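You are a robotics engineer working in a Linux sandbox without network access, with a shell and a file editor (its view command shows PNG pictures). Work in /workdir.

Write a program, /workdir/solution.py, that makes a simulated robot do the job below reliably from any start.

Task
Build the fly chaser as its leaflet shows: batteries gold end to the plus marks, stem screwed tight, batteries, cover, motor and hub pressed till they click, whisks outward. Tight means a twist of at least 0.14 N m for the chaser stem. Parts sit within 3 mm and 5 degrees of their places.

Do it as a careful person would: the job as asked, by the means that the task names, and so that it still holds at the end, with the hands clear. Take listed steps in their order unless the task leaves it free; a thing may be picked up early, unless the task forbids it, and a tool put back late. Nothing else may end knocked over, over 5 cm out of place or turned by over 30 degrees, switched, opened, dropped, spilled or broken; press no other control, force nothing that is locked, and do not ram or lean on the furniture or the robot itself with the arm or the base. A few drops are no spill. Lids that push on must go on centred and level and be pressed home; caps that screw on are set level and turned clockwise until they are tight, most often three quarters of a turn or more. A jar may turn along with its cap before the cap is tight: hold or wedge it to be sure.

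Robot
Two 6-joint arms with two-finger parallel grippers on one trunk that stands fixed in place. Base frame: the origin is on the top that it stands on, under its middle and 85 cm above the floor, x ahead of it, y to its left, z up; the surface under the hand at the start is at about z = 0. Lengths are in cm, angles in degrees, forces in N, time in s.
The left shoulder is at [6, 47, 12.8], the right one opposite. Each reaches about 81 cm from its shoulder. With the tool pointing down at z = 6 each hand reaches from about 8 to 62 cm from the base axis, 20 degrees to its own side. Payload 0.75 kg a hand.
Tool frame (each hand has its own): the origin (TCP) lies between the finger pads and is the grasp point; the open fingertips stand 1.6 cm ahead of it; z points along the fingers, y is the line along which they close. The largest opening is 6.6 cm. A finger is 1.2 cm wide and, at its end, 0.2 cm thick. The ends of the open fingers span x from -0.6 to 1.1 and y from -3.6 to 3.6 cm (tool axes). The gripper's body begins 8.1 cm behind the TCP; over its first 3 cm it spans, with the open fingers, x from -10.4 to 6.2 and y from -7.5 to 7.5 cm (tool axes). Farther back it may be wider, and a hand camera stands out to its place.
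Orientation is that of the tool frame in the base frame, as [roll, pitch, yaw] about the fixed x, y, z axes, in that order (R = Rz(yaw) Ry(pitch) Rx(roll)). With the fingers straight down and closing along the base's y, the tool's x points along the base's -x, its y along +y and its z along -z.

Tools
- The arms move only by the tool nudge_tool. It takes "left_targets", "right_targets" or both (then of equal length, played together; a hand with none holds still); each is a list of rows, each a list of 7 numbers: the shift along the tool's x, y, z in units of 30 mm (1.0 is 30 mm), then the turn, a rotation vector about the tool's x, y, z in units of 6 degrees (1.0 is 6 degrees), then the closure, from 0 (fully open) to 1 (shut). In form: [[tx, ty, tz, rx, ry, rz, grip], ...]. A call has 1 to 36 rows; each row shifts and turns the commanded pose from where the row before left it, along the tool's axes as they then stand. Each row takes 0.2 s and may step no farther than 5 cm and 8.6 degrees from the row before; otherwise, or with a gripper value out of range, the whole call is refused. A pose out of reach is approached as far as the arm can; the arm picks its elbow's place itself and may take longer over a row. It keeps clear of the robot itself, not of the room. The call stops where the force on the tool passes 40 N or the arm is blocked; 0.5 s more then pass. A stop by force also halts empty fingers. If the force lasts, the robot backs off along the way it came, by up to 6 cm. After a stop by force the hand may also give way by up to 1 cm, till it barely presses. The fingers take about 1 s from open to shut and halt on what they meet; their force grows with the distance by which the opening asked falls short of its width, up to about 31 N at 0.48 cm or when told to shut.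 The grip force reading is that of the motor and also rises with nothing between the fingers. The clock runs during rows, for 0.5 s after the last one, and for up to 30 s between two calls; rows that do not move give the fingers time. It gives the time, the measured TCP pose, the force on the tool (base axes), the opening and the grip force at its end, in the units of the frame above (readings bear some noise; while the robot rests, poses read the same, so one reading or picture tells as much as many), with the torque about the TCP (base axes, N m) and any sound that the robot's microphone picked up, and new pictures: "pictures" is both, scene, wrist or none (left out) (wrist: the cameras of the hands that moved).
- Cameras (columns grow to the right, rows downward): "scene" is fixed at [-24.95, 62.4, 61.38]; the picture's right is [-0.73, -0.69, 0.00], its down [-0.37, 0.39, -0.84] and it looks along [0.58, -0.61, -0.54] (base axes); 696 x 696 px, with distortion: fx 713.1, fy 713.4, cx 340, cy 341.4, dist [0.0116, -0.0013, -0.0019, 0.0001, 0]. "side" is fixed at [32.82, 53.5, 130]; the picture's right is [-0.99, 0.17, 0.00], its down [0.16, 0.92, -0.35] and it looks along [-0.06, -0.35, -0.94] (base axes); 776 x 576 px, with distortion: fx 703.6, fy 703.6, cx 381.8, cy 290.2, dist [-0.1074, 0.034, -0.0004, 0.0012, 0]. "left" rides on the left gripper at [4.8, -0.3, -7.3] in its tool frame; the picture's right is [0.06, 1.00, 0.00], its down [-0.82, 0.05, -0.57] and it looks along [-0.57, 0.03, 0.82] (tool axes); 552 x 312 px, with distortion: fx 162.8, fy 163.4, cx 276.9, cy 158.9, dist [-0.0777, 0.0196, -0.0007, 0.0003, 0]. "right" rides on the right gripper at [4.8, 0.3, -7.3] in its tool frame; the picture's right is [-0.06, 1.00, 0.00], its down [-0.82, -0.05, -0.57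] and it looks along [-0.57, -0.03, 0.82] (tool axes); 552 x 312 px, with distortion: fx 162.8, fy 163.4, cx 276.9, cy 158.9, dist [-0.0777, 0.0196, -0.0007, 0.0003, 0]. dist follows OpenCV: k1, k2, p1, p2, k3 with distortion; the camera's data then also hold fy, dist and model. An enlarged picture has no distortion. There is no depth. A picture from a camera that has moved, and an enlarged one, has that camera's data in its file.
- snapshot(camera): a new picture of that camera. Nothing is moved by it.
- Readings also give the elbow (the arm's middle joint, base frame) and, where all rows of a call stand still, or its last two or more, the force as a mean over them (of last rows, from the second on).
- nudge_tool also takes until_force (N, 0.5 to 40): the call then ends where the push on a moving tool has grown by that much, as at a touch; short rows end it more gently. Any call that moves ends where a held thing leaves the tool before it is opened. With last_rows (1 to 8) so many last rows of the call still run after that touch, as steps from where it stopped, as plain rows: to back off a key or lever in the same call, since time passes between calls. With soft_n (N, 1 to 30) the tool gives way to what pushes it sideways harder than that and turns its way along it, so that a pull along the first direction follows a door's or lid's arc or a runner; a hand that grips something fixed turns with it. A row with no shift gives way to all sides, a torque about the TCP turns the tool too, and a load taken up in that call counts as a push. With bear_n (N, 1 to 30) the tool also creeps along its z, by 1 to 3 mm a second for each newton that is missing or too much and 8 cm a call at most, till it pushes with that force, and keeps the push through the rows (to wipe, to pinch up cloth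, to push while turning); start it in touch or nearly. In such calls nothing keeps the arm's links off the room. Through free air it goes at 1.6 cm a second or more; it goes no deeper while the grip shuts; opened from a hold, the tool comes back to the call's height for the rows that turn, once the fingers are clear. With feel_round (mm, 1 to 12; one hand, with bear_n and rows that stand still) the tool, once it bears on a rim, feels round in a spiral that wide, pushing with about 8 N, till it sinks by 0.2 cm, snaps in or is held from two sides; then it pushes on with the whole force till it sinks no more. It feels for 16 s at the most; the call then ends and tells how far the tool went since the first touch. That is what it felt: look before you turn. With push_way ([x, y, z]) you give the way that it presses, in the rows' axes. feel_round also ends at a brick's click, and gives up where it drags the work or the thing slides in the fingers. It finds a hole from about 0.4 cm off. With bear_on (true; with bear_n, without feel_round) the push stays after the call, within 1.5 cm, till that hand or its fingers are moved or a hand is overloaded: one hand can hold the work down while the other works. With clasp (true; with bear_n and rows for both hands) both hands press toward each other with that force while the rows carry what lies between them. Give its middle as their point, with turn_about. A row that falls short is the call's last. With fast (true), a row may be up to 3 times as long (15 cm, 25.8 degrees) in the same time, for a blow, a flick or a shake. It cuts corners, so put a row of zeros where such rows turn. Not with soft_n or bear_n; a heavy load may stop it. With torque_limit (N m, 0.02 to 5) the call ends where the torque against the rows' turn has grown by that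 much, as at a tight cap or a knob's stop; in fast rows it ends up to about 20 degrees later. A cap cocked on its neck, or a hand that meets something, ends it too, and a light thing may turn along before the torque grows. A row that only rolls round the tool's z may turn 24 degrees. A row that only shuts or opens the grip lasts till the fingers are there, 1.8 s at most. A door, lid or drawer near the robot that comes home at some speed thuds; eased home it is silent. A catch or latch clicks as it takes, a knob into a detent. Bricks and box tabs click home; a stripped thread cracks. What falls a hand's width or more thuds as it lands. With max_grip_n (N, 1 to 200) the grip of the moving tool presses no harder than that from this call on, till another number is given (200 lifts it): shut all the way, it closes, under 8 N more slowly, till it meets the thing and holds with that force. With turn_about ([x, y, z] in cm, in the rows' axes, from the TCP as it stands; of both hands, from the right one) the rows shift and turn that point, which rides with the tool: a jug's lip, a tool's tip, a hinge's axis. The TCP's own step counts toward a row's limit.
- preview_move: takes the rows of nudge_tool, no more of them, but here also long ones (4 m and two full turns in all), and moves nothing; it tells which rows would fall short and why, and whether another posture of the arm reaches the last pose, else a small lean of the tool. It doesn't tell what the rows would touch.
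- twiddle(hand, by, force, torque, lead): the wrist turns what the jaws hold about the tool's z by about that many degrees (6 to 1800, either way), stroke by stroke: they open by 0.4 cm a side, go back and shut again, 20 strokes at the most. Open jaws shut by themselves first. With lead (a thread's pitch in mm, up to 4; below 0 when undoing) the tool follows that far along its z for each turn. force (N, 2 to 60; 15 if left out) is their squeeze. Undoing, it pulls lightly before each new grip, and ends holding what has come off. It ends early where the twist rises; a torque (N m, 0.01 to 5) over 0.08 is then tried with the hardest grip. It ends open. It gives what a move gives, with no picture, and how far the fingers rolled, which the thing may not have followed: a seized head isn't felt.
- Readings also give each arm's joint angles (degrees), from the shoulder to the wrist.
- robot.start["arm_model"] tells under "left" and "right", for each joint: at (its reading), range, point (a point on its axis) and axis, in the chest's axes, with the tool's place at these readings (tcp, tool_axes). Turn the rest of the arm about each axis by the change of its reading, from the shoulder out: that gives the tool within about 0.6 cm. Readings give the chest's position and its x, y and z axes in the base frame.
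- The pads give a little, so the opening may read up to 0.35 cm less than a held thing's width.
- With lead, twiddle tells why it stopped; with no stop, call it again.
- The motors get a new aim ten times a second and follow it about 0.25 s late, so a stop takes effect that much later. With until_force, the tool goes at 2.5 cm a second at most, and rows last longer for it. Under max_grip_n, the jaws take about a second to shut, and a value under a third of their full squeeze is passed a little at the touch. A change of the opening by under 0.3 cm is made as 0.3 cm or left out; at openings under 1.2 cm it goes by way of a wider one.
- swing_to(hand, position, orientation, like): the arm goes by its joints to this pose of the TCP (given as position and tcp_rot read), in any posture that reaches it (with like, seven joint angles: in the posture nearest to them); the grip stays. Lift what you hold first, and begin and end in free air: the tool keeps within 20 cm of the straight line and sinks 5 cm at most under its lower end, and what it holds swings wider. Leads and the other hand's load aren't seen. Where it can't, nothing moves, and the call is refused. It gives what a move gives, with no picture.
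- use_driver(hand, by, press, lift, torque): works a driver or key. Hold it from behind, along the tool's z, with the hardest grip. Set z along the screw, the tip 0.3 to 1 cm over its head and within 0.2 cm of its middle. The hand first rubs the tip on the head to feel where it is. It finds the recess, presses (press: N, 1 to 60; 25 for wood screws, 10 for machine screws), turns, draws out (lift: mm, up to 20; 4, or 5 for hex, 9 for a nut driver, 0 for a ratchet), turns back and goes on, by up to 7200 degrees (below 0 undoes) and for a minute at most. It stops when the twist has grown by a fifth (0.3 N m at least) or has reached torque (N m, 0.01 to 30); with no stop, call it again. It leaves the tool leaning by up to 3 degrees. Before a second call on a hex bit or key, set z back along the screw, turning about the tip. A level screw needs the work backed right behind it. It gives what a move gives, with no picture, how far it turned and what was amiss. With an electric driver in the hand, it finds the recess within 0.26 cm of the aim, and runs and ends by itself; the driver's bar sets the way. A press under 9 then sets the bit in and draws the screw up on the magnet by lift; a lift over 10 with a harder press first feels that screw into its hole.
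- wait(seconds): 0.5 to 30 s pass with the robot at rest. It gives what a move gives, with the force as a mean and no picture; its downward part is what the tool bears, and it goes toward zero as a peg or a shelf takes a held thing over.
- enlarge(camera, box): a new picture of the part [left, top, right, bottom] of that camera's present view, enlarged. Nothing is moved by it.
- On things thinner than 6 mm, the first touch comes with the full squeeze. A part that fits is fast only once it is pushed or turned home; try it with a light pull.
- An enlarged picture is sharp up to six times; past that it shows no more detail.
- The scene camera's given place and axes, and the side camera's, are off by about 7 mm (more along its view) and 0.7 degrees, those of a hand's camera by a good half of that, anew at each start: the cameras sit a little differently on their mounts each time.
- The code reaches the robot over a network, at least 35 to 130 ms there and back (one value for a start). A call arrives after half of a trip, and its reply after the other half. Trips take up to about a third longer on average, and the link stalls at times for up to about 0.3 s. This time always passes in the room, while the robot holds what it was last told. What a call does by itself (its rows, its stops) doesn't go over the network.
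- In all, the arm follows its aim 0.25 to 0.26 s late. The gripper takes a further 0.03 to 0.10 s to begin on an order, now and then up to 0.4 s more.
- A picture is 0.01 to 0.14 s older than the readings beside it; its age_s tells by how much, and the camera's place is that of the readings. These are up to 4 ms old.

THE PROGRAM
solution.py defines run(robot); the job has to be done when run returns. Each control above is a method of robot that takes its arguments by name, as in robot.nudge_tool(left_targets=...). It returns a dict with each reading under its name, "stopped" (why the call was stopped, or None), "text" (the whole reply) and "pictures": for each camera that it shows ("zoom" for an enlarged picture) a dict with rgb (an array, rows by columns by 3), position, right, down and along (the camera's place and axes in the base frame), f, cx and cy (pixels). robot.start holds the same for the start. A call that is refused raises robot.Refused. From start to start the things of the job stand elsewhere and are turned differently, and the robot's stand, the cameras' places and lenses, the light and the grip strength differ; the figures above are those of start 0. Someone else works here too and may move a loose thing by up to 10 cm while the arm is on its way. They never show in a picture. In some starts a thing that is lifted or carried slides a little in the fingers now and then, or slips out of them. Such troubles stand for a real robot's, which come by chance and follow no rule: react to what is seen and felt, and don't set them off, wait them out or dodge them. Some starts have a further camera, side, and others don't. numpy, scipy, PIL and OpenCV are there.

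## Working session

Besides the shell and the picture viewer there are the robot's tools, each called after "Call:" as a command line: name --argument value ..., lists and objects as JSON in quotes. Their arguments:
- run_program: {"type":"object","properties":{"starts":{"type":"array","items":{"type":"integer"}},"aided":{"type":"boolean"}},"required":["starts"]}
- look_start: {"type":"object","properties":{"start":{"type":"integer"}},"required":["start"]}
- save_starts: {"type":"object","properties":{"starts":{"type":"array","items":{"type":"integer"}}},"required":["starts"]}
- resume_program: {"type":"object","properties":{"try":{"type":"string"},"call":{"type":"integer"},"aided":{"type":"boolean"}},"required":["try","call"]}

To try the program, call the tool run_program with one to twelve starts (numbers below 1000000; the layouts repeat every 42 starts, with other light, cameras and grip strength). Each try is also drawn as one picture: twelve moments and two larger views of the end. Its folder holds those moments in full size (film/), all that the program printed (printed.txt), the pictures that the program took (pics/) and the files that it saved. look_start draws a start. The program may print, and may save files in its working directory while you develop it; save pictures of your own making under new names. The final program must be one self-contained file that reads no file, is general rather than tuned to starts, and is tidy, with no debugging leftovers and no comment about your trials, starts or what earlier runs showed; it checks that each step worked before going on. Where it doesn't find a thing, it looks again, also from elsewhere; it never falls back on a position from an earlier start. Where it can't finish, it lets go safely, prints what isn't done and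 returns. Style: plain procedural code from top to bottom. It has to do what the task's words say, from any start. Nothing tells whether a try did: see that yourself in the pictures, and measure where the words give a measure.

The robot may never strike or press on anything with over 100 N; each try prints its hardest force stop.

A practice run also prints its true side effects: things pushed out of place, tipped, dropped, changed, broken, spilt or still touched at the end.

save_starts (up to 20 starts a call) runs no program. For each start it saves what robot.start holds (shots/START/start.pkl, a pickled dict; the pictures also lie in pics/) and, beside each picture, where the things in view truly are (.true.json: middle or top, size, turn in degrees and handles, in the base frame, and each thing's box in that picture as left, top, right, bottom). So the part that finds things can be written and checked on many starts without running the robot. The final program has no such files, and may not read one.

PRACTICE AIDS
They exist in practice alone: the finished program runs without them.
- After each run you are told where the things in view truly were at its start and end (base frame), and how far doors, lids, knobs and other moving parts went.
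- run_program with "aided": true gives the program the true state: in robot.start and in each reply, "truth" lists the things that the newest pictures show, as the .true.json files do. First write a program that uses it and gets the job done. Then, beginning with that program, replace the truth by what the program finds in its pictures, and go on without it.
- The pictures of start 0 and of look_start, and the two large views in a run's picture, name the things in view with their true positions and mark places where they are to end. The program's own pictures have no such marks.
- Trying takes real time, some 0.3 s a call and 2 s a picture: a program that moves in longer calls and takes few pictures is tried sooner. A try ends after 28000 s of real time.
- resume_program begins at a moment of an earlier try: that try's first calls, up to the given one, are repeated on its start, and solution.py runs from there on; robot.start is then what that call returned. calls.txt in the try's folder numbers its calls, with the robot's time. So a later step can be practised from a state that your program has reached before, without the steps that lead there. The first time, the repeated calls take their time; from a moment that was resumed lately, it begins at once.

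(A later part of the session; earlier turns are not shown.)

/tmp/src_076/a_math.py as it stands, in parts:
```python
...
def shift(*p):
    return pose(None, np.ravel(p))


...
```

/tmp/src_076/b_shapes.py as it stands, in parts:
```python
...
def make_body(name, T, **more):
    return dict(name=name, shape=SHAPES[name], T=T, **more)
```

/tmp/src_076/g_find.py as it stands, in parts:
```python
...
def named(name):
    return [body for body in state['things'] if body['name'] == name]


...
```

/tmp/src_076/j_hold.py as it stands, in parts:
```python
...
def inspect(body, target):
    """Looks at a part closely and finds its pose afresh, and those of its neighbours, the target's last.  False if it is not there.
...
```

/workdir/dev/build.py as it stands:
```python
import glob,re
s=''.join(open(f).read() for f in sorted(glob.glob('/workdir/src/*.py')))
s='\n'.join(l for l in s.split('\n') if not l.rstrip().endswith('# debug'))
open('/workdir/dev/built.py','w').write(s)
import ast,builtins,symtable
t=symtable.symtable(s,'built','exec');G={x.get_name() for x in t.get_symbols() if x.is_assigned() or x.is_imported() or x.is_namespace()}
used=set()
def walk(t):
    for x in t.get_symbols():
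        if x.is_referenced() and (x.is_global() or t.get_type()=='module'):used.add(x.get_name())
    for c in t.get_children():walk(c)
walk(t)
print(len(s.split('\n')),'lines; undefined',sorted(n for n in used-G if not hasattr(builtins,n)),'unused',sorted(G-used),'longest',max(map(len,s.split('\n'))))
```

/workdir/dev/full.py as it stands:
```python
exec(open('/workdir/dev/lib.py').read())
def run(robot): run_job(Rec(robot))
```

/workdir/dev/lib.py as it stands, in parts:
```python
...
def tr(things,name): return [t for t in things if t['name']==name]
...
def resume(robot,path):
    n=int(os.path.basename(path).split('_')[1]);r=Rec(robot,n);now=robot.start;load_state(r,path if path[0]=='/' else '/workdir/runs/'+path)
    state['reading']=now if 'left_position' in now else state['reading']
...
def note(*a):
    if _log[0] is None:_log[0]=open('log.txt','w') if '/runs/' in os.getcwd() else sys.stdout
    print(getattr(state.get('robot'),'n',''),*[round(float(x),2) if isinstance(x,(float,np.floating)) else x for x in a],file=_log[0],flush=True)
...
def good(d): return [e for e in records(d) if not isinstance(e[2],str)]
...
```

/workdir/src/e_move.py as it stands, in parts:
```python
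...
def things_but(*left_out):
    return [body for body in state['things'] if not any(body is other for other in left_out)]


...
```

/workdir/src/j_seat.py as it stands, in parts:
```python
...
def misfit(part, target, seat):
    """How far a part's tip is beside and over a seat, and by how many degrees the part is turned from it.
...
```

```bash
cd /workdir; grep -v 'creep\|cmp\|held\|lying\|hover' runs/081*/log.txt | cut -c1-220;  grep -v 'creep\|cmp\|lying\|hover\|upright' runs/082*/log.txt | cut -c1-220 | head -70
```

```text
842 carry right direct 5.92
871 misfit [ 0.03 -0.04  0.95] 0.91
877 upright [ 0.13  0.05 -1.94 -0.42 -0.45  0.44] [-0.9 -6.5  7.5]
878 upright [ 0.1   0.04 -1.92 -0.55 -0.34  0.43] [-1.3 -4.6  8.9]
879 upright [ 0.08  0.02 -1.74 -0.48 -0.4   0.52] [-0.1 -6.5  8. ]
880 upright [ 0.09  0.01 -1.7  -0.4  -0.46  0.47] [-1.2 -2.6  5.8]
881 upright [ 0.07  0.   -1.69 -0.58 -0.6   0.43] [ 0.5 -2.6 10.9]
882 upright [ 0.08  0.02 -1.67 -0.61 -0.33  0.48] [-0.4 -2.9 10.9]
883 upright [ 0.04  0.01 -1.65 -0.65 -0.46  0.48] [-0.8 -2.1 11.4]
884 upright [ 0.04  0.02 -1.63 -0.37 -0.33  0.47] [-0.4 -4.  11.3]
885 upright [ 0.02  0.01 -1.58 -0.31 -0.34  0.48] [ 0.  -3.6 13.8]
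886 upright [ 0.02  0.   -1.56 -0.33 -0.41  0.52] [ 0.3 -5.2 14.1]
887 upright [ 0.02  0.   -1.54 -0.33 -0.4   0.55] [-0.4 -4.4 17.1]
888 upright [ 0.01  0.01 -1.51 -0.26 -0.46  0.54] [ 0.5  0.8 16. ]
889 upright [-0.01  0.   -1.48 -0.22 -0.47  0.54] [ 0.2 -1.5 15.9]
890 upright [-0.01  0.01 -1.47 -0.18 -0.66  0.52] [-0.6  0.1 19.6]
891 upright [-0.01  0.01 -1.46 -0.14 -0.6   0.47] [-0.4 -0.7 20. ]
892 nudge_tool {'heard': 'snap'}
892 upright [-0.06 -0.01 -1.14  0.26 -0.64  0.47] [-1.5  2.9 17.2]
905 motor    m0.62 d[-0.19  0.03 -0.18] yaw 76 tilt 5/4
905   by stem 0.51 [ 0.34  0.06  0.03 -0.7  -0.69 -0.05]
905 misfit [ 0.03 -0.01  0.1 ] 1.2
905 HOME motor [([22.6, 2.0, 18.4], 111.0, 4)]
908 END base[20.5, 5.0, 2.7]/-42/5 cover[18.1, 7.0, 4.6]/-43/5 stem[23.3, 2.0, 10.2]/-17/5 motor[22.6, 2.0, 18.4]/111/4 hub[32.3, -9.7, 1.6]/26/0 whisk[44.1, 30.1, 0.8]/96/6 whisk[38.7, 37.0, 1.0]/95/13
639 motor    m0.64 d[ 0.42 -0.2   0.11] yaw 115 tilt 17/17
639   by stem 0.56 [ 0.21 -0.04  0.29 -0.36 -0.65  0.  ]
639 misfit [-0.05  0.09  0.52] 17.14
639 TROUBLE the motor is not where it should be
648 chaser 0.66 [-0.17  0.13 -0.07  0.49  0.23 -0.25]
655 motor    m0.68 d[ 0.29 -0.21 -0.04] yaw 110 tilt 17/17
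655 misfit [-0.05  0.09  0.39] 16.5
655 plan left direct 1.02 [0.16 0.12 2.98] [-0.28  0.05 -0.96] 3.4 1.8 
671 shut 3.19 33.5
674 held 0.66 [ 0.18 -0.02  0.    0.26  1.48  0.  ]
674 carry left direct 0.28
677 held 0.66 [-0.    0.    0.   -0.05 -0.04  0.  ]
709 misfit [-0.03 -0.    0.92] 1.48
728 nudge_tool {'heard': 'snap'}
741 motor    m0.65 d[ 0.34 -0.16 -0.06] yaw -143 tilt 0/1
741   by stem 0.52 [-0.    0.03  0.    0.2  -0.01  0.  ]
741 misfit [-0.   -0.01 -0.18] 0.22
741 HOME motor [([19.7, 20.9, 18.3], 2.0, 1)]
744 END base[22.0, 16.9, 2.9]/121/0 cover[23.5, 14.3, 5.0]/-59/0 stem[19.7, 20.9, 10.1]/98/0 motor[19.7, 20.9, 18.3]/2/1 hub[29.5, -6.5, 1.6]/-179/0 whisk[31.5, 34.2, 2.4]/-102/2 whisk[45.9, 40.4, 1.2]/-95/90
```

```bash
cd /workdir; sed -i "s/ck_0632/ck_0671/" dev/cks.txt
```

```text
(no output)
```

Call:
resume_program --try "076_start8463" --call 671 --aided true

```text
start 8463: the program ran to its end; ended at 794 s after 66 calls; force stops 0; side effects: none; picture: runs/083_start8463/film.png
truly, at the start (base frame, cm): fly chaser base middle [22.3, 16.8, 2.9], turned 123.0 degrees; pink fly whisk middle [31.5, 34.1, 2.4], turned -102.0 degrees; pink fly whisk middle [45.9, 40.4, 1.2], turned -95.0 degrees; chaser battery middle [34.5, 52.5, 0.7], turned -32.0 degrees; chaser battery middle [14.8, 31.3, 0.7], turned 105.0 degrees; battery cover middle [26.0, 1.9, 2.8], turned 81.0 degrees; chaser stem middle [37.7, 1.0, 7.5], turned 90.0 degrees; motor head middle [41.9, -2.7, 2.4], turned 121.0 degrees; red rotor hub middle [29.5, -6.6, 1.6], turned -179.0 degrees; impulse bag sealer film dial middle [49.9, -49.5, 5.6], turned to 0.0 degrees (shut 0.0, open 90.0); wafer rolls bag middle [31.9, -38.9, 1.3]; impulse bag sealer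 press arm middle [55.0, -31.4, 13.2], turned to -24.0 degrees (shut -24.0, open 0.0); impulse bag sealer middle [50.0, -35.0, 4.3], turned -90.0 degrees; ribbon reel middle [47.0, -65.0, 1.1], turned 90.0 degrees; market dial scale pan middle [55.2, 40.2, 20.3], slid to 0.0 (shut 0.0, open 1.6); order card middle [28.0, -22.0, 0.0], turned -90.0 degrees
truly, at the end (base frame, cm): fly chaser base middle [22.0, 16.9, 2.9], turned 121.0 degrees; pink fly whisk middle [31.5, 34.2, 2.4], turned -102.0 degrees; pink fly whisk middle [45.9, 40.4, 1.2], turned -95.0 degrees; battery cover middle [23.6, 14.3, 5.0], turned -59.0 degrees; chaser stem middle [19.7, 20.8, 10.1], turned 98.0 degrees; motor head middle [19.7, 20.9, 18.3], turned 13.0 degrees; red rotor hub middle [29.5, -6.5, 1.6], turned -179.0 degrees; small parts board middle [32.2, 16.1, 1.6], turned -90.0 degrees; wafer rolls bag middle [31.9, -38.9, 1.3]; order card middle [28.0, -22.0, 0.0], turned -90.0 degrees; impulse bag sealer press arm middle [55.0, -31.4, 13.2], turned to -24.0 degrees (shut -24.0, open 0.0); impulse bag sealer film dial middle [49.9, -49.5, 5.6], turned to 0.0 degrees (shut 0.0, open 90.0); impulse bag sealer middle [50.0, -35.0, 4.3], turned -90.0 degrees; market dial scale pan middle [55.2, 40.2, 20.3], slid to 0.0 (shut 0.0, open 1.6); fly chaser leaflet middle [58.4, 5.7, 13.3], turned -93.0 degrees; market dial scale middle [54.8, 40.2, 8.5], turned -94.0 degrees
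truly, parts that move: impulse bag sealer film dial turns from 0 (shut) to 90 (open) degrees: 0 at the start, 0 to 0 on the way, 0 at the end; impulse bag sealer press arm turns from -24 (shut) to 0 (open) degrees: -24 at the start, -24 to -24 on the way, -24 at the end; market dial scale pan slides from 0 (shut) to 16 (open) mm: 0 at the start, 0 to 0 on the way, 0 at the end
```

```bash
cd /workdir; grep -v 'creep\|cmp\|lying\|hover\|upright' runs/083*/log.txt | cut -c1-220 | head -70
```

```text
673 held 0.66 [ 0.1   0.   -0.12 -0.32 -0.09 -0.  ]
673 carry left direct 0.07
676 held 0.68 [ 0.03  0.05  0.   -0.77  0.34 -0.  ]
704 misfit [ 0.   -0.04  0.9 ] 1.2
721 nudge_tool {'heard': 'snap'}
734 motor    m0.67 d[ 0.38 -0.19 -0.05] yaw 73 tilt 0/1
734 misfit [ 0.1   0.18 -0.18] 0.67
734 HOME motor [([19.7, 20.9, 18.3], 13.0, 1)]
737 END base[22.0, 16.9, 2.9]/121/0 cover[23.6, 14.3, 5.0]/-59/0 stem[19.7, 20.8, 10.1]/98/0 motor[19.7, 20.9, 18.3]/13/1 hub[29.5, -6.5, 1.6]/-179/0 whisk[31.5, 34.2, 2.4]/-102/2 whisk[45.9, 40.4, 1.2]/-95/90
```

```bash
cd /workdir; tail -3 runs/076_start8463/log.txt | cut -c1-400; sed -n 668,676p runs/076_start8463/calls.txt | cut -c1-200; cat > /tmp/a.py <<'E'
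exec(open('/workdir/dev/lib.py').read())
L=good('/workdir/runs/076_start8463')
for n in range(668,684):
    r=L[n][2]
    print(n,L[n][0],r.get('t'),r.get('left_position'),r.get('left_opening'),r.get('left_force'),r.get('stopped'),r.get('heard'),[(t['centre'],t['tilt']) for t in tr(r.get('truth',[]),'motor head')])
E
python3 /tmp/a.py
```

```text
1391 found whisk[46. 40.  1.]0.68 whisk[32. 34.  3.]0.73 hub[30. -7.  1.]0.65
1391 TROUBLE the motor is not in sight
1396 END base[22.0, 16.9, 2.9]/121/0 cover[23.6, 14.3, 5.0]/-59/0 stem[19.7, 20.8, 10.1]/98/0 motor[20.5, 20.7, 18.9]/-116/17 hub[29.5, -6.5, 1.6]/-179/0 whisk[31.5, 34.2, 2.4]/-102/2 whisk[45.9, 40.4, 1.2]/-95/90
668 730.5 s nudge_tool
669 731.3 s nudge_tool
670 732.4 s nudge_tool
671 734.0 s nudge_tool
672 735.1 s wait
673 736.0 s nudge_tool
674 737.0 s nudge_tool
675 738.5 s nudge_tool
676 739.7 s swing_to
668 nudge_tool 730.5 [20.68, 21.1, 19.54] 5.15 [3.4, -2.6, 2.8] None None [([20.4, 20.7, 18.8], 16)]
669 nudge_tool 731.3 [20.66, 21.12, 19.31] 5.15 [2.3, -2.6, 3.6] None None [([20.4, 20.7, 18.8], 16)]
670 nudge_tool 732.4 [20.61, 21.08, 19.31] 3.19 [0.8, -0.3, 1.6] None None [([20.4, 20.7, 18.8], 16)]
671 nudge_tool 734.0 [20.5, 21.17, 24.35] 3.3 [-0.6, -0.1, -4.5] None None [([20.4, 20.7, 18.9], 17)]
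672 wait 735.1 [20.53, 21.15, 24.44] 0.0 [-0.1, -0.8, -5.3] None None [([20.5, 20.7, 18.9], 17)]
673 nudge_tool 736.0 [20.53, 21.13, 24.45] 0.0 [1.3, -3.5, 2.1] stopped in row 1 (left hand): the held thing left the tool; the commanded pose is now the measured one None [([20.5, 20.7, 18.9], 17)]
674 nudge_tool 737.0 [20.57, 21.17, 24.44] 1.01 [1.7, -1.4, 0.3] None None [([20.5, 20.7, 18.9], 17)]
675 nudge_tool 738.5 [20.56, 21.11, 24.43] 6.55 [1.1, -1.5, 1.0] None None [([20.5, 20.7, 18.9], 17)]
676 swing_to 739.7 [24.95, 23.16, 24.8] 6.55 [-0.3, 0.3, -3.9] None None [([20.5, 20.7, 18.9], 17)]
677 wait 740.7 [25.03, 23.2, 24.87] 6.55 [-0.2, -0.5, -2.7] None None [([20.5, 20.7, 18.9], 17)]
678 enlarge None None None None None None [([20.5, 20.7, 18.9], 17)]
679 swing_to 742.6 [17.01, 8.92, 25.35] 6.55 [-1.9, 10.8, -5.2] None None [([20.5, 20.7, 18.9], 17)]
680 swing_to 743.5 [15.86, 9.2, 21.04] 6.55 [2.1, -12.2, 2.0] None None [([20.5, 20.7, 18.9], 17)]
681 wait 744.6 [15.85, 9.22, 21.01] 6.55 [1.3, -11.3, 2.7] None None [([20.5, 20.7, 18.9], 17)]
682 enlarge None None None None None None [([20.5, 20.7, 18.9], 17)]
683 nudge_tool 745.7 [15.84, 9.23, 21.01] 6.55 [1.5, -10.7, 3.0] None None [([20.5, 20.7, 18.9], 17)]
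```

```bash
cd /workdir; sed -i "s/ck_0671/ck_0632/" dev/cks.txt; sed "s/^    try:/    state['things']=things_but(*named('motor'))\n    try:/" dev/x_mot2.py > solution.py; cat solution.py
```

```text
exec(open('/workdir/dev/lib.py').read())
CK=eval(open('/workdir/dev/cks.txt').read())
def run(robot):
    s=int(os.getcwd().split('start')[-1].split('_')[0].split('/')[0])
    resume(robot,glob.glob('/workdir/runs/'+CK[s])[0])
    state['things']=things_but(*named('motor'))
    try:
        mount('motor',JOINTS['motor']['seats'][0]);press_popped()
    except Trouble as e:print('gave up',e)
    back_out();verdict()
```

Call:
resume_program --try "076_start8463" --call 632 --aided true

```text
start 8463: the program ran to its end; ended at 863 s after 179 calls; force stops 0; side effects: none; picture: runs/084_start8463/film.png
truly, at the start (base frame, cm): fly chaser base middle [22.3, 16.8, 2.9], turned 123.0 degrees; pink fly whisk middle [31.5, 34.1, 2.4], turned -102.0 degrees; pink fly whisk middle [45.9, 40.4, 1.2], turned -95.0 degrees; chaser battery middle [34.5, 52.5, 0.7], turned -32.0 degrees; chaser battery middle [14.8, 31.3, 0.7], turned 105.0 degrees; battery cover middle [26.0, 1.9, 2.8], turned 81.0 degrees; chaser stem middle [37.7, 1.0, 7.5], turned 90.0 degrees; motor head middle [41.9, -2.7, 2.4], turned 121.0 degrees; red rotor hub middle [29.5, -6.6, 1.6], turned -179.0 degrees; impulse bag sealer film dial middle [49.9, -49.5, 5.6], turned to 0.0 degrees (shut 0.0, open 90.0); wafer rolls bag middle [31.9, -38.9, 1.3]; impulse bag sealer press arm middle [55.0, -31.4, 13.2], turned to -24.0 degrees (shut -24.0, open 0.0); impulse bag sealer middle [50.0, -35.0, 4.3], turned -90.0 degrees; ribbon reel middle [47.0, -65.0, 1.1], turned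 90.0 degrees; market dial scale pan middle [55.2, 40.2, 20.3], slid to 0.0 (shut 0.0, open 1.6); order card middle [28.0, -22.0, 0.0], turned -90.0 degrees
truly, at the end (base frame, cm): fly chaser base middle [22.0, 16.9, 2.9], turned 121.0 degrees; pink fly whisk middle [31.5, 34.2, 2.4], turned -102.0 degrees; pink fly whisk middle [45.9, 40.4, 1.2], turned -95.0 degrees; battery cover middle [23.6, 14.3, 5.0], turned -60.0 degrees; chaser stem middle [19.7, 20.9, 10.1], turned 98.0 degrees; motor head middle [19.7, 20.9, 18.3], turned -173.0 degrees; red rotor hub middle [29.5, -6.5, 1.6], turned -179.0 degrees; small parts board middle [32.2, 16.1, 1.6], turned -90.0 degrees; wafer rolls bag middle [31.9, -38.9, 1.3]; market dial scale pan middle [55.2, 40.2, 20.3], slid to 0.0 (shut 0.0, open 1.6); order card middle [28.0, -22.0, 0.0], turned -90.0 degrees; impulse bag sealer press arm middle [55.0, -31.4, 13.2], turned to -24.0 degrees (shut -24.0, open 0.0); market dial scale middle [54.8, 40.2, 8.5], turned -94.0 degrees; impulse bag sealer film dial middle [49.9, -49.5, 5.6], turned to 0.0 degrees (shut 0.0, open 90.0); cookie can lid middle [26.5, 53.5, 0.2], turned 90.0 degrees; impulse bag sealer middle [50.0, -35.0, 4.3], turned -90.0 degrees
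truly, parts that move: impulse bag sealer film dial turns from 0 (shut) to 90 (open) degrees: 0 at the start, 0 to 0 on the way, 0 at the end; impulse bag sealer press arm turns from -24 (shut) to 0 (open) degrees: -24 at the start, -24 to -24 on the way, -24 at the end; market dial scale pan slides from 0 (shut) to 16 (open) mm: 0 at the start, 0 to 0 on the way, 0 at the end; label printer print button slides from 0 (shut) to 2 (open) mm: -0 at the start, -0 to -0 on the way, -0 at the end
```

```bash
cd /workdir; grep -v 'creep\|cmp\|hover\|upright' runs/084*/log.txt | cut -c1-220 | head -70
```

```text
676 board 0.8 [-0.33 -0.17  0.25 -0.02 -0.04  0.14]
676 found whisk[46. 40.  1.]0.68 whisk[32. 34.  3.]0.73 hub[30. -7.  1.]0.65
685 lying 0.71
685 motor    m0.71 d[ 0.41 -0.14  0.08] yaw 114 tilt 17/17
685   by stem 0.57 [ 0.18  0.08  0.06  0.18 -0.71 -0.  ]
685 misfit [-0.01  0.02  0.72] 17.15
685 plan left direct 0.32 [-0.13 -0.15  2.98] [-0.29  0.03 -0.96] 3.4 1.8 
703 shut 3.28 33.0
706 held 0.75 [-0.   -0.02 -0.04  0.54  0.06  0.  ]
706 carry left direct 0.29
709 held 0.68 [-0.    0.02  0.   -0.2   0.07  0.  ]
737 misfit [ 0.   -0.04  0.84] 0.9
756 nudge_tool {'heard': 'snap'}
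769 lying 0.64
769 motor    m0.64 d[ 0.41 -0.15 -0.12] yaw -137 tilt 2/2
769   by stem 0.52 [ 0.   -0.08 -0.41 -0.36  0.22 -0.  ]
769 misfit [-0.01  0.05  0.21] 1.63
769 top left 0.0 2.2 [ 0.05  0.05 -1.  ]
787 push [-0.01 -0.   -1.27  0.61  0.21  0.03] [ 2.2 -4.7 11.8]
790 push [ 0.08  0.04 -1.2   0.4   0.44  0.36] [-0.1  0.  10.9]
793 push [ 0.07  0.05 -1.23  0.64  0.55  0.38] [ 0.9 -4.3 16.6]
796 push [ 0.07  0.03 -1.23  0.44  0.93  0.38] [ 0.2 -5.9 21.9]
797 push [ 0.06  0.01 -1.23  0.32  1.09  0.51] [ 1.4 -5.3 23.9]
798 push [ 0.05  0.01 -1.23  0.32  1.1   0.5 ] [ 0.5 -7.9 29.8]
808 lying 0.67
808 motor    m0.67 d[ 0.34 -0.18 -0.14] yaw 108 tilt 1/0
808   by stem 0.58 [-0.05  0.12  0.14  0.25  0.86 -0.  ]
808 misfit [0.08 0.18 0.04] 0.88
808 HOME motor [([19.7, 20.9, 18.3], -173.0, 0)]
811 END base[22.0, 16.9, 2.9]/121/0 cover[23.6, 14.3, 5.0]/-60/0 stem[19.7, 20.9, 10.1]/98/0 motor[19.7, 20.9, 18.3]/-173/0 hub[29.5, -6.5, 1.6]/-179/0 whisk[31.5, 34.2, 2.4]/-102/2 whisk[45.9, 40.4, 1.2]/-95/90
```

```bash
cd /workdir; ls runs/076_start8463 runs/076_start8403 | grep home; cat > solution.py <<'E'
exec(open('/workdir/dev/lib.py').read())
def run(robot):
    resume(robot,sorted(glob.glob('/workdir/runs/076_start8463/ck_*battery_home*'))[0])
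    for name,k in (('battery',1),('cover',0),('stem',0),('battery',1),('stem',0)):
        base=named('base')[0];state['doubt']+=1
        p=make_body(name,shift(0.3*Z)@base['T']@JOINTS[name]['seats'][k],trust=1);state['things'].append(p)
        try:note('PHANTOM',name,inspect(p,base),misfit(p,base,JOINTS[name]['seats'][k]))
        except Trouble as e:note('T',e)
        state['things']=things_but(p)
E
```

```text
ck_0172_battery_home.pkl
ck_0295_battery_home.pkl
ck_0390_cover_home.pkl
ck_0567_stem_home.pkl
ck_0700_motor_home.pkl
ck_0866_hub_home.pkl
ck_1024_whisk_home.pkl
ck_1101_whisk_home.pkl
ck_0179_battery_home.pkl
ck_0263_battery_home.pkl
ck_0357_cover_home.pkl
ck_0513_stem_home.pkl
```

Call:
resume_program --try "076_start8463" --call 179 --aided true

```text
start 8463: the program ran to its end; ended at 201 s after 35 calls; force stops 0; side effects: none; picture: runs/085_start8463/film.png
truly, at the start (base frame, cm): fly chaser base middle [22.3, 16.8, 2.9], turned 123.0 degrees; pink fly whisk middle [31.5, 34.1, 2.4], turned -102.0 degrees; pink fly whisk middle [45.9, 40.4, 1.2], turned -95.0 degrees; chaser battery middle [34.5, 52.5, 0.7], turned -32.0 degrees; chaser battery middle [14.8, 31.3, 0.7], turned 105.0 degrees; battery cover middle [26.0, 1.9, 2.8], turned 81.0 degrees; chaser stem middle [37.7, 1.0, 7.5], turned 90.0 degrees; motor head middle [41.9, -2.7, 2.4], turned 121.0 degrees; red rotor hub middle [29.5, -6.6, 1.6], turned -179.0 degrees; impulse bag sealer film dial middle [49.9, -49.5, 5.6], turned to 0.0 degrees (shut 0.0, open 90.0); wafer rolls bag middle [31.9, -38.9, 1.3]; impulse bag sealer press arm middle [55.0, -31.4, 13.2], turned to -24.0 degrees (shut -24.0, open 0.0); impulse bag sealer middle [50.0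, -35.0, 4.3], turned -90.0 degrees; ribbon reel middle [47.0, -65.0, 1.1], turned 90.0 degrees; market dial scale pan middle [55.2, 40.2, 20.3], slid to 0.0 (shut 0.0, open 1.6); order card middle [28.0, -22.0, 0.0], turned -90.0 degrees
truly, at the end (base frame, cm): fly chaser base middle [22.3, 16.8, 2.9], turned 123.0 degrees; pink fly whisk middle [31.5, 34.1, 2.4], turned -102.0 degrees; pink fly whisk middle [45.9, 40.4, 1.2], turned -95.0 degrees; chaser battery middle [34.5, 52.5, 0.7], turned -32.0 degrees; chaser battery middle [25.3, 15.1, 4.1], turned 123.0 degrees; battery cover middle [26.0, 1.9, 2.8], turned 81.0 degrees; chaser stem middle [37.7, 1.0, 7.5], turned 90.0 degrees; motor head middle [41.9, -2.7, 2.4], turned 121.0 degrees; red rotor hub middle [29.5, -6.6, 1.6], turned -179.0 degrees; small parts board middle [32.2, 16.0, 1.6], turned -90.0 degrees; wafer rolls bag middle [31.9, -38.9, 1.3]; order card middle [28.0, -22.0, 0.0], turned -90.0 degrees; impulse bag sealer press arm middle [55.0, -31.4, 13.2], turned to -24.0 degrees (shut -24.0, open 0.0); impulse bag sealer film dial middle [49.9, -49.5, 5.6], turned to 0.0 degrees (shut 0.0, open 90.0); impulse bag sealer middle [50.0, -35.0, 4.3], turned -90.0 degrees
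truly, parts that move: impulse bag sealer film dial turns from 0 (shut) to 90 (open) degrees: 0 at the start, 0 to 0 on the way, 0 at the end; impulse bag sealer press arm turns from -24 (shut) to 0 (open) degrees: -24 at the start, -24 to -24 on the way, -24 at the end; market dial scale pan slides from 0 (shut) to 16 (open) mm: 0 at the start, 0 to 0 on the way, 0 at the end; label printer print button slides from 0 (shut) to 2 (open) mm: -0 at the start, -0 to -0 on the way, -0 at the end
```

```bash
cd /workdir; cat runs/085*/log.txt | cut -c1-220 | head -70
```

```text
186 lying 0.15
186 misfit [-0.  -0.   0.3] 0.0
186 PHANTOM battery False (np.float64(0.0021268885724033742), np.float64(0.299991695828249), np.float64(0.00011459665254114654))
193 lying 0.17
193 misfit [-0.  -0.   0.3] 0.0
193 PHANTOM cover False (np.float64(0.0022321366651125193), np.float64(0.2999916958282486), np.float64(0.00011459665254114654))
200 lying 0.18
200 misfit [-0.  -0.   0.3] 0.0
200 PHANTOM stem False (np.float64(0.0022321366651125193), np.float64(0.2999916958282486), np.float64(0.00011459029153797541))
207 lying 0.12
207 misfit [-0.  -0.   0.3] 0.0
207 PHANTOM battery False (np.float64(0.0021268885724033742), np.float64(0.299991695828249), np.float64(0.00011459665254114654))
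214 lying 0.11
214 misfit [-0.  -0.   0.3] 0.0
214 PHANTOM stem False (np.float64(0.0022321366651125193), np.float64(0.2999916958282486), np.float64(0.00011459029153797541))
```

```bash
cd /workdir; cp dev/full.py solution.py; python3 dev/build.py; python3 -c "
for s in (8505,8514,8503,8526,8507,8518):print(s,s%42)"; df -h /workdir | tail -1
```

```text
2399 lines; undefined [] unused ['clear_of_hand', 'run'] longest 148
8505 21
8514 30
8503 19
8526 0
8507 23
8518 34
/dev/vda        252G   25G   57G  31% /
```

Call:
run_program --starts '[8505,8514,8503,8526,8507,8518]' --aided true

```text
start 8505: the program ran to its end; ended at 1122 s after 1001 calls; force stops 0; side effects: none; picture: runs/086_start8505/film.png
truly, at the start (base frame, cm): fly chaser base middle [22.3, 16.8, 2.9], turned 123.0 degrees; pink fly whisk middle [31.5, 34.1, 2.4], turned -102.0 degrees; pink fly whisk middle [45.9, 40.4, 1.2], turned -95.0 degrees; chaser battery middle [34.5, 52.5, 0.7], turned -32.0 degrees; chaser battery middle [14.8, 31.3, 0.7], turned 105.0 degrees; battery cover middle [26.0, 1.9, 2.8], turned 81.0 degrees; chaser stem middle [37.7, 1.0, 7.5], turned 90.0 degrees; motor head middle [41.9, -2.7, 2.4], turned 121.0 degrees; red rotor hub middle [29.5, -6.6, 1.6], turned -179.0 degrees; impulse bag sealer film dial middle [49.9, -49.5, 5.6], turned to 0.0 degrees (shut 0.0, open 90.0); wafer rolls bag middle [31.9, -38.9, 1.3]; impulse bag sealer press arm middle [55.0, -31.4, 13.2], turned to -24.0 degrees (shut -24.0, open 0.0); impulse bag sealer middle [50.0, -35.0, 4.3], turned -90.0 degrees; ribbon reel middle [47.0, -65.0, 1.1], turned 90.0 degrees; market dial scale pan middle [55.2, 40.2, 20.3], slid to 0.0 (shut 0.0, open 1.6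); order card middle [28.0, -22.0, 0.0], turned -90.0 degrees
truly, at the end (base frame, cm): fly chaser base middle [22.0, 16.9, 2.9], turned 121.0 degrees; pink fly whisk middle [24.3, 13.4, 21.3], turned -59.0 degrees; pink fly whisk middle [15.3, 28.3, 21.6], turned 121.0 degrees; chaser battery middle [22.3, 13.5, 4.2], turned 121.0 degrees; chaser battery middle [25.0, 15.2, 4.1], turned 122.0 degrees; battery cover middle [23.6, 14.4, 5.0], turned -59.0 degrees; chaser stem middle [19.7, 20.9, 10.1], turned -78.0 degrees; motor head middle [19.7, 20.9, 18.3], turned -119.0 degrees; red rotor hub middle [19.8, 20.8, 20.7], turned 121.0 degrees; wafer rolls bag middle [31.9, -38.9, 1.3]; market dial scale pan middle [55.6, 40.8, 20.3], slid to -0.0 (shut 0.0, open 1.6); cookie can lid middle [26.5, 53.5, 0.2], turned 90.0 degrees; order card middle [28.0, -22.0, 0.0], turned -90.0 degrees; impulse bag sealer press arm middle [55.0, -31.4, 13.2], turned to -24.0 degrees (shut -24.0, open 0.0); empty cookie can middle [27.0, 64.0, 5.0], turned 90.0 degrees; small parts board middle [32.2, 16.1, 1.6], turned -90.0 degrees
truly, parts that move: impulse bag sealer film dial turns from 0 (shut) to 90 (open) degrees: 0 at the start, 0 to 0 on the way, 0 at the end; impulse bag sealer press arm turns from -24 (shut) to 0 (open) degrees: -24 at the start, -24 to -24 on the way, -24 at the end; market dial scale pan slides from 0 (shut) to 16 (open) mm: 0 at the start, 0 to 0 on the way, -0 at the end; label printer print button slides from 0 (shut) to 2 (open) mm: -0 at the start, -0 to -0 on the way, -0 at the end; label printer roll cover turns from 0 (shut) to 100 (open) degrees: -0 at the start, -0 to -0 on the way, -0 at the end
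whisk: the whisk is not where it was seen

start 8514: the program ran to its end; ended at 1094 s after 975 calls; force stops 0; side effects: none; picture: runs/086_start8514/film.png
truly, at the start (base frame, cm): fly chaser base middle [20.7, 4.7, 2.8], turned -45.0 degrees; pink fly whisk middle [44.1, 30.0, 0.8], turned 96.0 degrees; pink fly whisk middle [38.7, 36.6, 1.0], turned 95.0 degrees; chaser battery middle [21.6, 30.6, 1.5], turned -114.0 degrees; chaser battery middle [30.9, 29.0, 1.5], turned 89.0 degrees; battery cover middle [19.7, -24.3, 2.5], turned 88.0 degrees; chaser stem middle [37.7, -9.0, 7.5], turned 90.0 degrees; motor head middle [46.7, -10.8, 1.7], turned 16.0 degrees; red rotor hub middle [32.3, -9.7, 1.6], turned 26.0 degrees; small parts board middle [32.2, 6.0, 1.6], turned -90.0 degrees; label printer print button middle [51.0, 44.5, 7.8], slid to -0.0 (shut 0.0, open 0.2); market dial scale pan middle [64.3, 27.4, 20.3], slid to -0.0 (shut 0.0, open 1.6); cookie can lid middle [26.5, 43.5, 0.2], turned 90.0 degrees; market dial scale middle [63.9, 27.4, 8.5], turned -93.0 degrees; label printer roll cover middle [58.3, 47.0, 10.4], turned to -0.0 degrees (shut 0.0, open 100.0); fly chaser leaflet middle [58.0, -4.5, 13.3], turned -90.0 degrees
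truly, at the end (base frame, cm): fly chaser base middle [20.6, 5.0, 2.8], turned -43.0 degrees; pink fly whisk middle [22.5, -6.8, 21.5], turned -88.0 degrees; pink fly whisk middle [22.1, 10.6, 21.5], turned 91.0 degrees; chaser battery middle [17.2, 5.9, 3.7], turned -44.0 degrees; chaser battery middle [19.4, 8.2, 3.8], turned -44.0 degrees; battery cover middle [18.2, 7.0, 4.6], turned -43.0 degrees; chaser stem middle [23.3, 1.8, 10.2], turned -76.0 degrees; motor head middle [22.6, 1.9, 18.3], turned 111.0 degrees; red rotor hub middle [22.4, 1.9, 20.8], turned -89.0 degrees; cookie can lid middle [26.5, 43.5, 0.2], turned 90.0 degrees; order card middle [28.0, -32.0, 0.0], turned -90.0 degrees; empty cookie can middle [27.0, 54.0, 5.0], turned 90.0 degrees; wafer rolls bag middle [31.9, -48.9, 1.3]; cookie can lid middle [27.0, 65.0, 10.2], turned 90.0 degrees; impulse bag sealer press arm middle [55.0, -41.4, 13.2], turned to -24.0 degrees (shut -24.0, open 0.0); label printer print button middle [51.0, 44.5, 7.8], slid to -0.0 (shut 0.0, open 0.2)
truly, parts that move: label printer print button slides from 0 (shut) to 2 (open) mm: -0 at the start, -0 to -0 on the way, -0 at the end; market dial scale pan slides from 0 (shut) to 16 (open) mm: -0 at the start, -0 to -0 on the way, -0 at the end; label printer roll cover turns from 0 (shut) to 100 (open) degrees: -0 at the start, -0 to -0 on the way, -0 at the end; impulse bag sealer press arm turns from -24 (shut) to 0 (open) degrees: -24 at the start, -24 to -24 on the way, -24 at the end; impulse bag sealer film dial turns from 0 (shut) to 90 (open) degrees: 0 at the start, 0 to 0 on the way, 0 at the end; can seamer lifting lever turns from 0 (shut) to 50 (open) degrees: 0 at the start, 0 to 0 on the way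, 0 at the end
cover: the cover is not where it should be

start 8503: the program ran to its end; ended at 1072 s after 984 calls; force stops 0; side effects: none; picture: runs/086_start8503/film.png
truly, at the start (base frame, cm): fly chaser base middle [22.4, 18.9, 2.8], turned -179.0 degrees; pink fly whisk middle [31.2, 41.2, 1.2], turned 99.0 degrees; pink fly whisk middle [34.9, 29.7, 2.4], turned 3.0 degrees; chaser battery middle [18.1, 45.2, 0.7], turned -122.0 degrees; chaser battery middle [21.0, 27.7, 1.5], turned 119.0 degrees; battery cover middle [26.1, -3.1, 2.8], turned -27.0 degrees; chaser stem middle [37.7, -4.0, 7.5], turned 90.0 degrees; motor head middle [40.1, 0.8, 2.4], turned -171.0 degrees; red rotor hub middle [24.8, -18.1, 1.6], turned 27.0 degrees; impulse bag sealer film dial middle [49.9, -54.5, 5.6], turned to 0.0 degrees (shut 0.0, open 90.0); impulse bag sealer press arm middle [55.0, -36.4, 13.2], turned to -24.0 degrees (shut -24.0, open 0.0); wafer rolls bag middle [31.9, -43.9, 1.3]; impulse bag sealer middle [50.0, -40.0, 4.3], turned -90.0 degrees; order card middle [28.0, -27.0, 0.0], turned -90.0 degrees; small parts board middle [32.2, 11.0, 1.6], turned -90.0 degrees; ribbon reel middle [47.0, -70.0, 1.1], turned 90.0 degrees
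truly, at the end (base frame, cm): fly chaser base middle [22.1, 19.0, 2.8], turned 178.0 degrees; pink fly whisk middle [17.9, 27.8, 21.1], turned 84.0 degrees; pink fly whisk middle [16.0, 10.5, 21.1], turned -96.0 degrees; chaser battery middle [25.0, 17.2, 4.1], turned 178.0 degrees; chaser battery middle [25.2, 20.4, 4.1], turned 179.0 degrees; battery cover middle [25.1, 18.8, 4.9], turned 177.0 degrees; chaser stem middle [17.3, 19.2, 9.8], turned -99.0 degrees; motor head middle [17.1, 19.2, 18.0], turned -3.0 degrees; red rotor hub middle [17.0, 19.2, 20.4], turned -96.0 degrees; wafer rolls bag middle [31.9, -43.9, 1.3]; cookie can lid middle [26.5, 48.5, 0.2], turned 90.0 degrees; order card middle [28.0, -27.0, 0.0], turned -90.0 degrees; empty cookie can middle [27.0, 59.0, 5.0], turned 90.0 degrees; impulse bag sealer press arm middle [55.0, -36.4, 13.2], turned to -24.0 degrees (shut -24.0, open 0.0); label printer print button middle [51.0, 49.5, 7.8], slid to -0.0 (shut 0.0, open 0.2); cookie can lid middle [27.0, 70.0, 10.2], turned 90.0 degrees
truly, parts that move: impulse bag sealer film dial turns from 0 (shut) to 90 (open) degrees: 0 at the start, 0 to 0 on the way, 0 at the end; impulse bag sealer press arm turns from -24 (shut) to 0 (open) degrees: -24 at the start, -24 to -24 on the way, -24 at the end; label printer print button slides from 0 (shut) to 2 (open) mm: -0 at the start, -0 to -0 on the way, -0 at the end; market dial scale pan slides from 0 (shut) to 16 (open) mm: -0 at the start, -0 to -0 on the way, -0 at the end; label printer roll cover turns from 0 (shut) to 100 (open) degrees: -0 at the start, -0 to -0 on the way, -0 at the end
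battery: the fingers do not get at the battery
battery: the fingers do not get at the battery

start 8526: the program ran to its end; ended at 1340 s after 1164 calls; force stops 0; side effects: none; picture: runs/086_start8526/film.png
truly, at the start (base frame, cm): fly chaser base middle [23.0, -0.1, 2.8], turned -18.0 degrees; pink fly whisk middle [33.4, 30.1, 2.0], turned 146.0 degrees; pink fly whisk middle [40.5, 15.7, 2.3], turned 116.0 degrees; chaser battery middle [23.0, 29.3, 1.5], turned 61.0 degrees; chaser battery middle [48.7, 34.0, 0.7], turned 117.0 degrees; battery cover middle [21.6, -14.0, 2.8], turned -156.0 degrees; chaser stem middle [37.7, -14.0, 7.5], turned 90.0 degrees; motor head middle [46.2, -15.2, 1.6], turned 20.0 degrees; red rotor hub middle [29.5, -22.5, 1.6], turned -155.0 degrees; small parts board middle [32.2, 1.0, 1.6], turned -90.0 degrees; fly chaser leaflet middle [58.0, -9.5, 13.3], turned -90.0 degrees; market dial scale pan middle [58.3, 22.7, 20.3], slid to 0.0 (shut 0.0, open 1.6); order card middle [28.0, -37.0, 0.0], turned -90.0 degrees; cookie can lid middle [26.5, 38.5, 0.2], turned 90.0 degrees; market dial scale middle [58.0, 22.7, 8.5], turned -94.0 degrees; label printer print button middle [51.0, 39.5, 7.8], slid to -0.0 (shut 0.0, open 0.2)
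truly, at the end (base frame, cm): fly chaser base middle [23.0, -0.2, 2.8], turned -19.0 degrees; pink fly whisk middle [25.2, 6.8, 21.5], turned 100.0 degrees; pink fly whisk middle [28.1, -10.3, 21.4], turned -80.0 degrees; chaser battery middle [19.6, -0.7, 3.9], turned -19.0 degrees; chaser battery middle [20.7, 2.3, 3.9], turned -20.0 degrees; battery cover middle [20.1, 0.8, 4.7], turned 162.0 degrees; chaser stem middle [27.1, -1.6, 10.1], turned -38.0 degrees; motor head middle [26.8, -1.7, 18.3], turned -89.0 degrees; red rotor hub middle [26.7, -1.7, 20.7], turned 100.0 degrees; empty cookie can middle [27.0, 49.0, 5.0], turned 90.0 degrees; cookie can lid middle [27.0, 60.0, 10.2], turned 90.0 degrees; cookie can lid middle [26.5, 38.5, 0.2], turned 90.0 degrees; order card middle [28.0, -37.0, 0.0], turned -90.0 degrees; wafer rolls bag middle [32.0, -53.9, 1.3]; cashew cookie middle [27.0, 60.0, 4.3], turned 90.0 degrees; full cookie can middle [27.0, 60.0, 5.0], turned 90.0 degrees
truly, parts that move: market dial scale pan slides from 0 (shut) to 16 (open) mm: 0 at the start, 0 to 0 on the way, 0 at the end; label printer print button slides from 0 (shut) to 2 (open) mm: -0 at the start, -0 to -0 on the way, -0 at the end; impulse bag sealer press arm turns from -24 (shut) to 0 (open) degrees: -24 at the start, -24 to -24 on the way, -24 at the end; label printer roll cover turns from 0 (shut) to 100 (open) degrees: -0 at the start, -0 to -0 on the way, -0 at the end; impulse bag sealer film dial turns from 0 (shut) to 90 (open) degrees: 0 at the start, 0 to 0 on the way, 0 at the end
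whisk: the whisk has slid in the fingers
whisk: the fingers missed the whisk
whisk: the whisk has slid in the fingers

start 8507: the program ran to its end; ended at 1091 s after 1012 calls; force stops 0; side effects: none; picture: runs/086_start8507/film.png
truly, at the start (base frame, cm): fly chaser base middle [25.0, 6.2, 2.8], turned -172.0 degrees; pink fly whisk middle [25.2, 20.0, 1.5], turned 171.0 degrees; pink fly whisk middle [43.0, 29.8, 1.5], turned 131.0 degrees; chaser battery middle [41.1, 18.6, 1.5], turned -20.0 degrees; chaser battery middle [19.5, 24.6, 1.3], turned 14.0 degrees; battery cover middle [20.0, -9.3, 2.7], turned 57.0 degrees; chaser stem middle [37.7, -9.0, 7.5], turned 90.0 degrees; motor head middle [39.8, -16.6, 2.4], turned 53.0 degrees; red rotor hub middle [19.9, -25.1, 1.4], turned -164.0 degrees; fly chaser leaflet middle [56.3, -4.0, 13.3], turned -88.0 degrees; small parts board middle [32.2, 6.0, 1.6], turned -90.0 degrees; market dial scale pan middle [62.5, 27.8, 20.3], slid to 0.0 (shut 0.0, open 1.6); label printer print button middle [51.0, 44.5, 7.8], slid to -0.0 (shut 0.0, open 0.2); market dial scale middle [62.2, 27.8, 8.5], turned -87.0 degrees; cookie can lid middle [26.5, 43.5, 0.2], turned 90.0 degrees; order card middle [28.0, -32.0, 0.0], turned -90.0 degrees
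truly, at the end (base frame, cm): fly chaser base middle [24.7, 6.3, 2.8], turned -173.0 degrees; pink fly whisk middle [16.4, -2.3, 21.1], turned -113.0 degrees; pink fly whisk middle [23.0, 13.8, 21.2], turned 67.0 degrees; chaser battery middle [27.5, 8.2, 4.1], turned -172.0 degrees; chaser battery middle [27.9, 5.0, 4.1], turned -173.0 degrees; battery cover middle [27.7, 6.6, 4.9], turned 7.0 degrees; chaser stem middle [20.0, 5.7, 9.9], turned 160.0 degrees; motor head middle [19.8, 5.7, 18.0], turned -139.0 degrees; red rotor hub middle [19.7, 5.7, 20.5], turned 67.0 degrees; cookie can lid middle [26.5, 43.5, 0.2], turned 90.0 degrees; order card middle [28.0, -32.0, 0.0], turned -90.0 degrees; empty cookie can middle [27.0, 54.0, 5.0], turned 90.0 degrees; wafer rolls bag middle [32.0, -48.9, 1.3]; cookie can lid middle [27.0, 65.0, 10.2], turned 90.0 degrees; impulse bag sealer press arm middle [55.0, -41.4, 13.2], turned to -24.0 degrees (shut -24.0, open 0.0); label printer print button middle [51.0, 44.5, 7.8], slid to -0.0 (shut 0.0, open 0.2)
truly, parts that move: market dial scale pan slides from 0 (shut) to 16 (open) mm: 0 at the start, 0 to 0 on the way, 0 at the end; label printer print button slides from 0 (shut) to 2 (open) mm: -0 at the start, -0 to -0 on the way, -0 at the end; impulse bag sealer press arm turns from -24 (shut) to 0 (open) degrees: -24 at the start, -24 to -24 on the way, -24 at the end; label printer roll cover turns from 0 (shut) to 100 (open) degrees: -0 at the start, -0 to -0 on the way, -0 at the end; impulse bag sealer film dial turns from 0 (shut) to 90 (open) degrees: 0 at the start, 0 to 0 on the way, 0 at the end
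whisk: the whisk has slid in the fingers

start 8518: the program ran to its end; ended at 1050 s after 986 calls; force stops 0; side effects: none; picture: runs/086_start8518/film.png
truly, at the start (base frame, cm): fly chaser base middle [16.3, -1.0, 2.7], turned -172.0 degrees; pink fly whisk middle [30.0, 36.1, 0.8], turned 71.0 degrees; pink fly whisk middle [36.7, 21.7, 1.2], turned -87.0 degrees; chaser battery middle [22.1, 39.0, 0.7], turned -166.0 degrees; chaser battery middle [21.4, 27.9, 1.5], turned -154.0 degrees; battery cover middle [29.1, -18.1, 2.8], turned 41.0 degrees; chaser stem middle [32.7, -9.0, 7.5], turned 90.0 degrees; motor head middle [37.2, -16.8, 2.4], turned 172.0 degrees; red rotor hub middle [14.6, -17.2, 1.3], turned 54.0 degrees; market dial scale pan middle [50.8, 28.0, 20.3], slid to 0.0 (shut 0.0, open 1.6); market dial scale middle [50.4, 27.9, 8.5], turned -79.0 degrees; fly chaser leaflet middle [53.0, -4.5, 13.3], turned -90.0 degrees; small parts board middle [27.2, 6.0, 1.6], turned -90.0 degrees; label printer print button middle [46.0, 44.5, 7.8], slid to -0.0 (shut 0.0, open 0.2); label printer roll cover middle [53.3, 47.0, 10.4], turned to -0.0 degrees (shut 0.0, open 100.0); cookie can lid middle [21.5, 43.8, 0.2], turned 89.0 degrees
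truly, at the end (base frame, cm): fly chaser base middle [16.2, -0.9, 2.7], turned -174.0 degrees; pink fly whisk middle [11.9, 7.1, 21.3], turned 84.0 degrees; pink fly whisk middle [10.1, -10.1, 20.8], turned -96.0 degrees; chaser battery middle [19.3, -2.2, 4.1], turned -174.0 degrees; chaser battery middle [18.9, 1.0, 4.0], turned -174.0 degrees; battery cover middle [19.1, -0.6, 4.9], turned -174.0 degrees; chaser stem middle [11.3, -1.4, 9.7], turned -30.0 degrees; motor head middle [11.1, -1.4, 17.9], turned 2.0 degrees; red rotor hub middle [11.0, -1.5, 20.4], turned -96.0 degrees; market dial scale pan middle [50.8, 28.0, 20.3], slid to 0.0 (shut 0.0, open 1.6); order card middle [23.0, -32.0, 0.0], turned -90.0 degrees; cookie can lid middle [21.4, 43.9, 0.2], turned 89.0 degrees; impulse bag sealer press arm middle [50.0, -41.4, 13.2], turned to -24.0 degrees (shut -24.0, open 0.0); wafer rolls bag middle [26.9, -48.9, 1.3]; empty cookie can middle [22.0, 54.0, 5.0], turned 90.0 degrees; label printer print button middle [46.0, 44.5, 7.8], slid to -0.0 (shut 0.0, open 0.2)
truly, parts that move: market dial scale pan slides from 0 (shut) to 16 (open) mm: 0 at the start, 0 to 0 on the way, 0 at the end; label printer print button slides from 0 (shut) to 2 (open) mm: -0 at the start, -0 to -0 on the way, -0 at the end; label printer roll cover turns from 0 (shut) to 100 (open) degrees: -0 at the start, -0 to -0 on the way, -0 at the end; impulse bag sealer press arm turns from -24 (shut) to 0 (open) degrees: -24 at the start, -24 to -24 on the way, -24 at the end; impulse bag sealer film dial turns from 0 (shut) to 90 (open) degrees: 0 at the start, 0 to 0 on the way, 0 at the end
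battery: the fingers do not get at the battery
```

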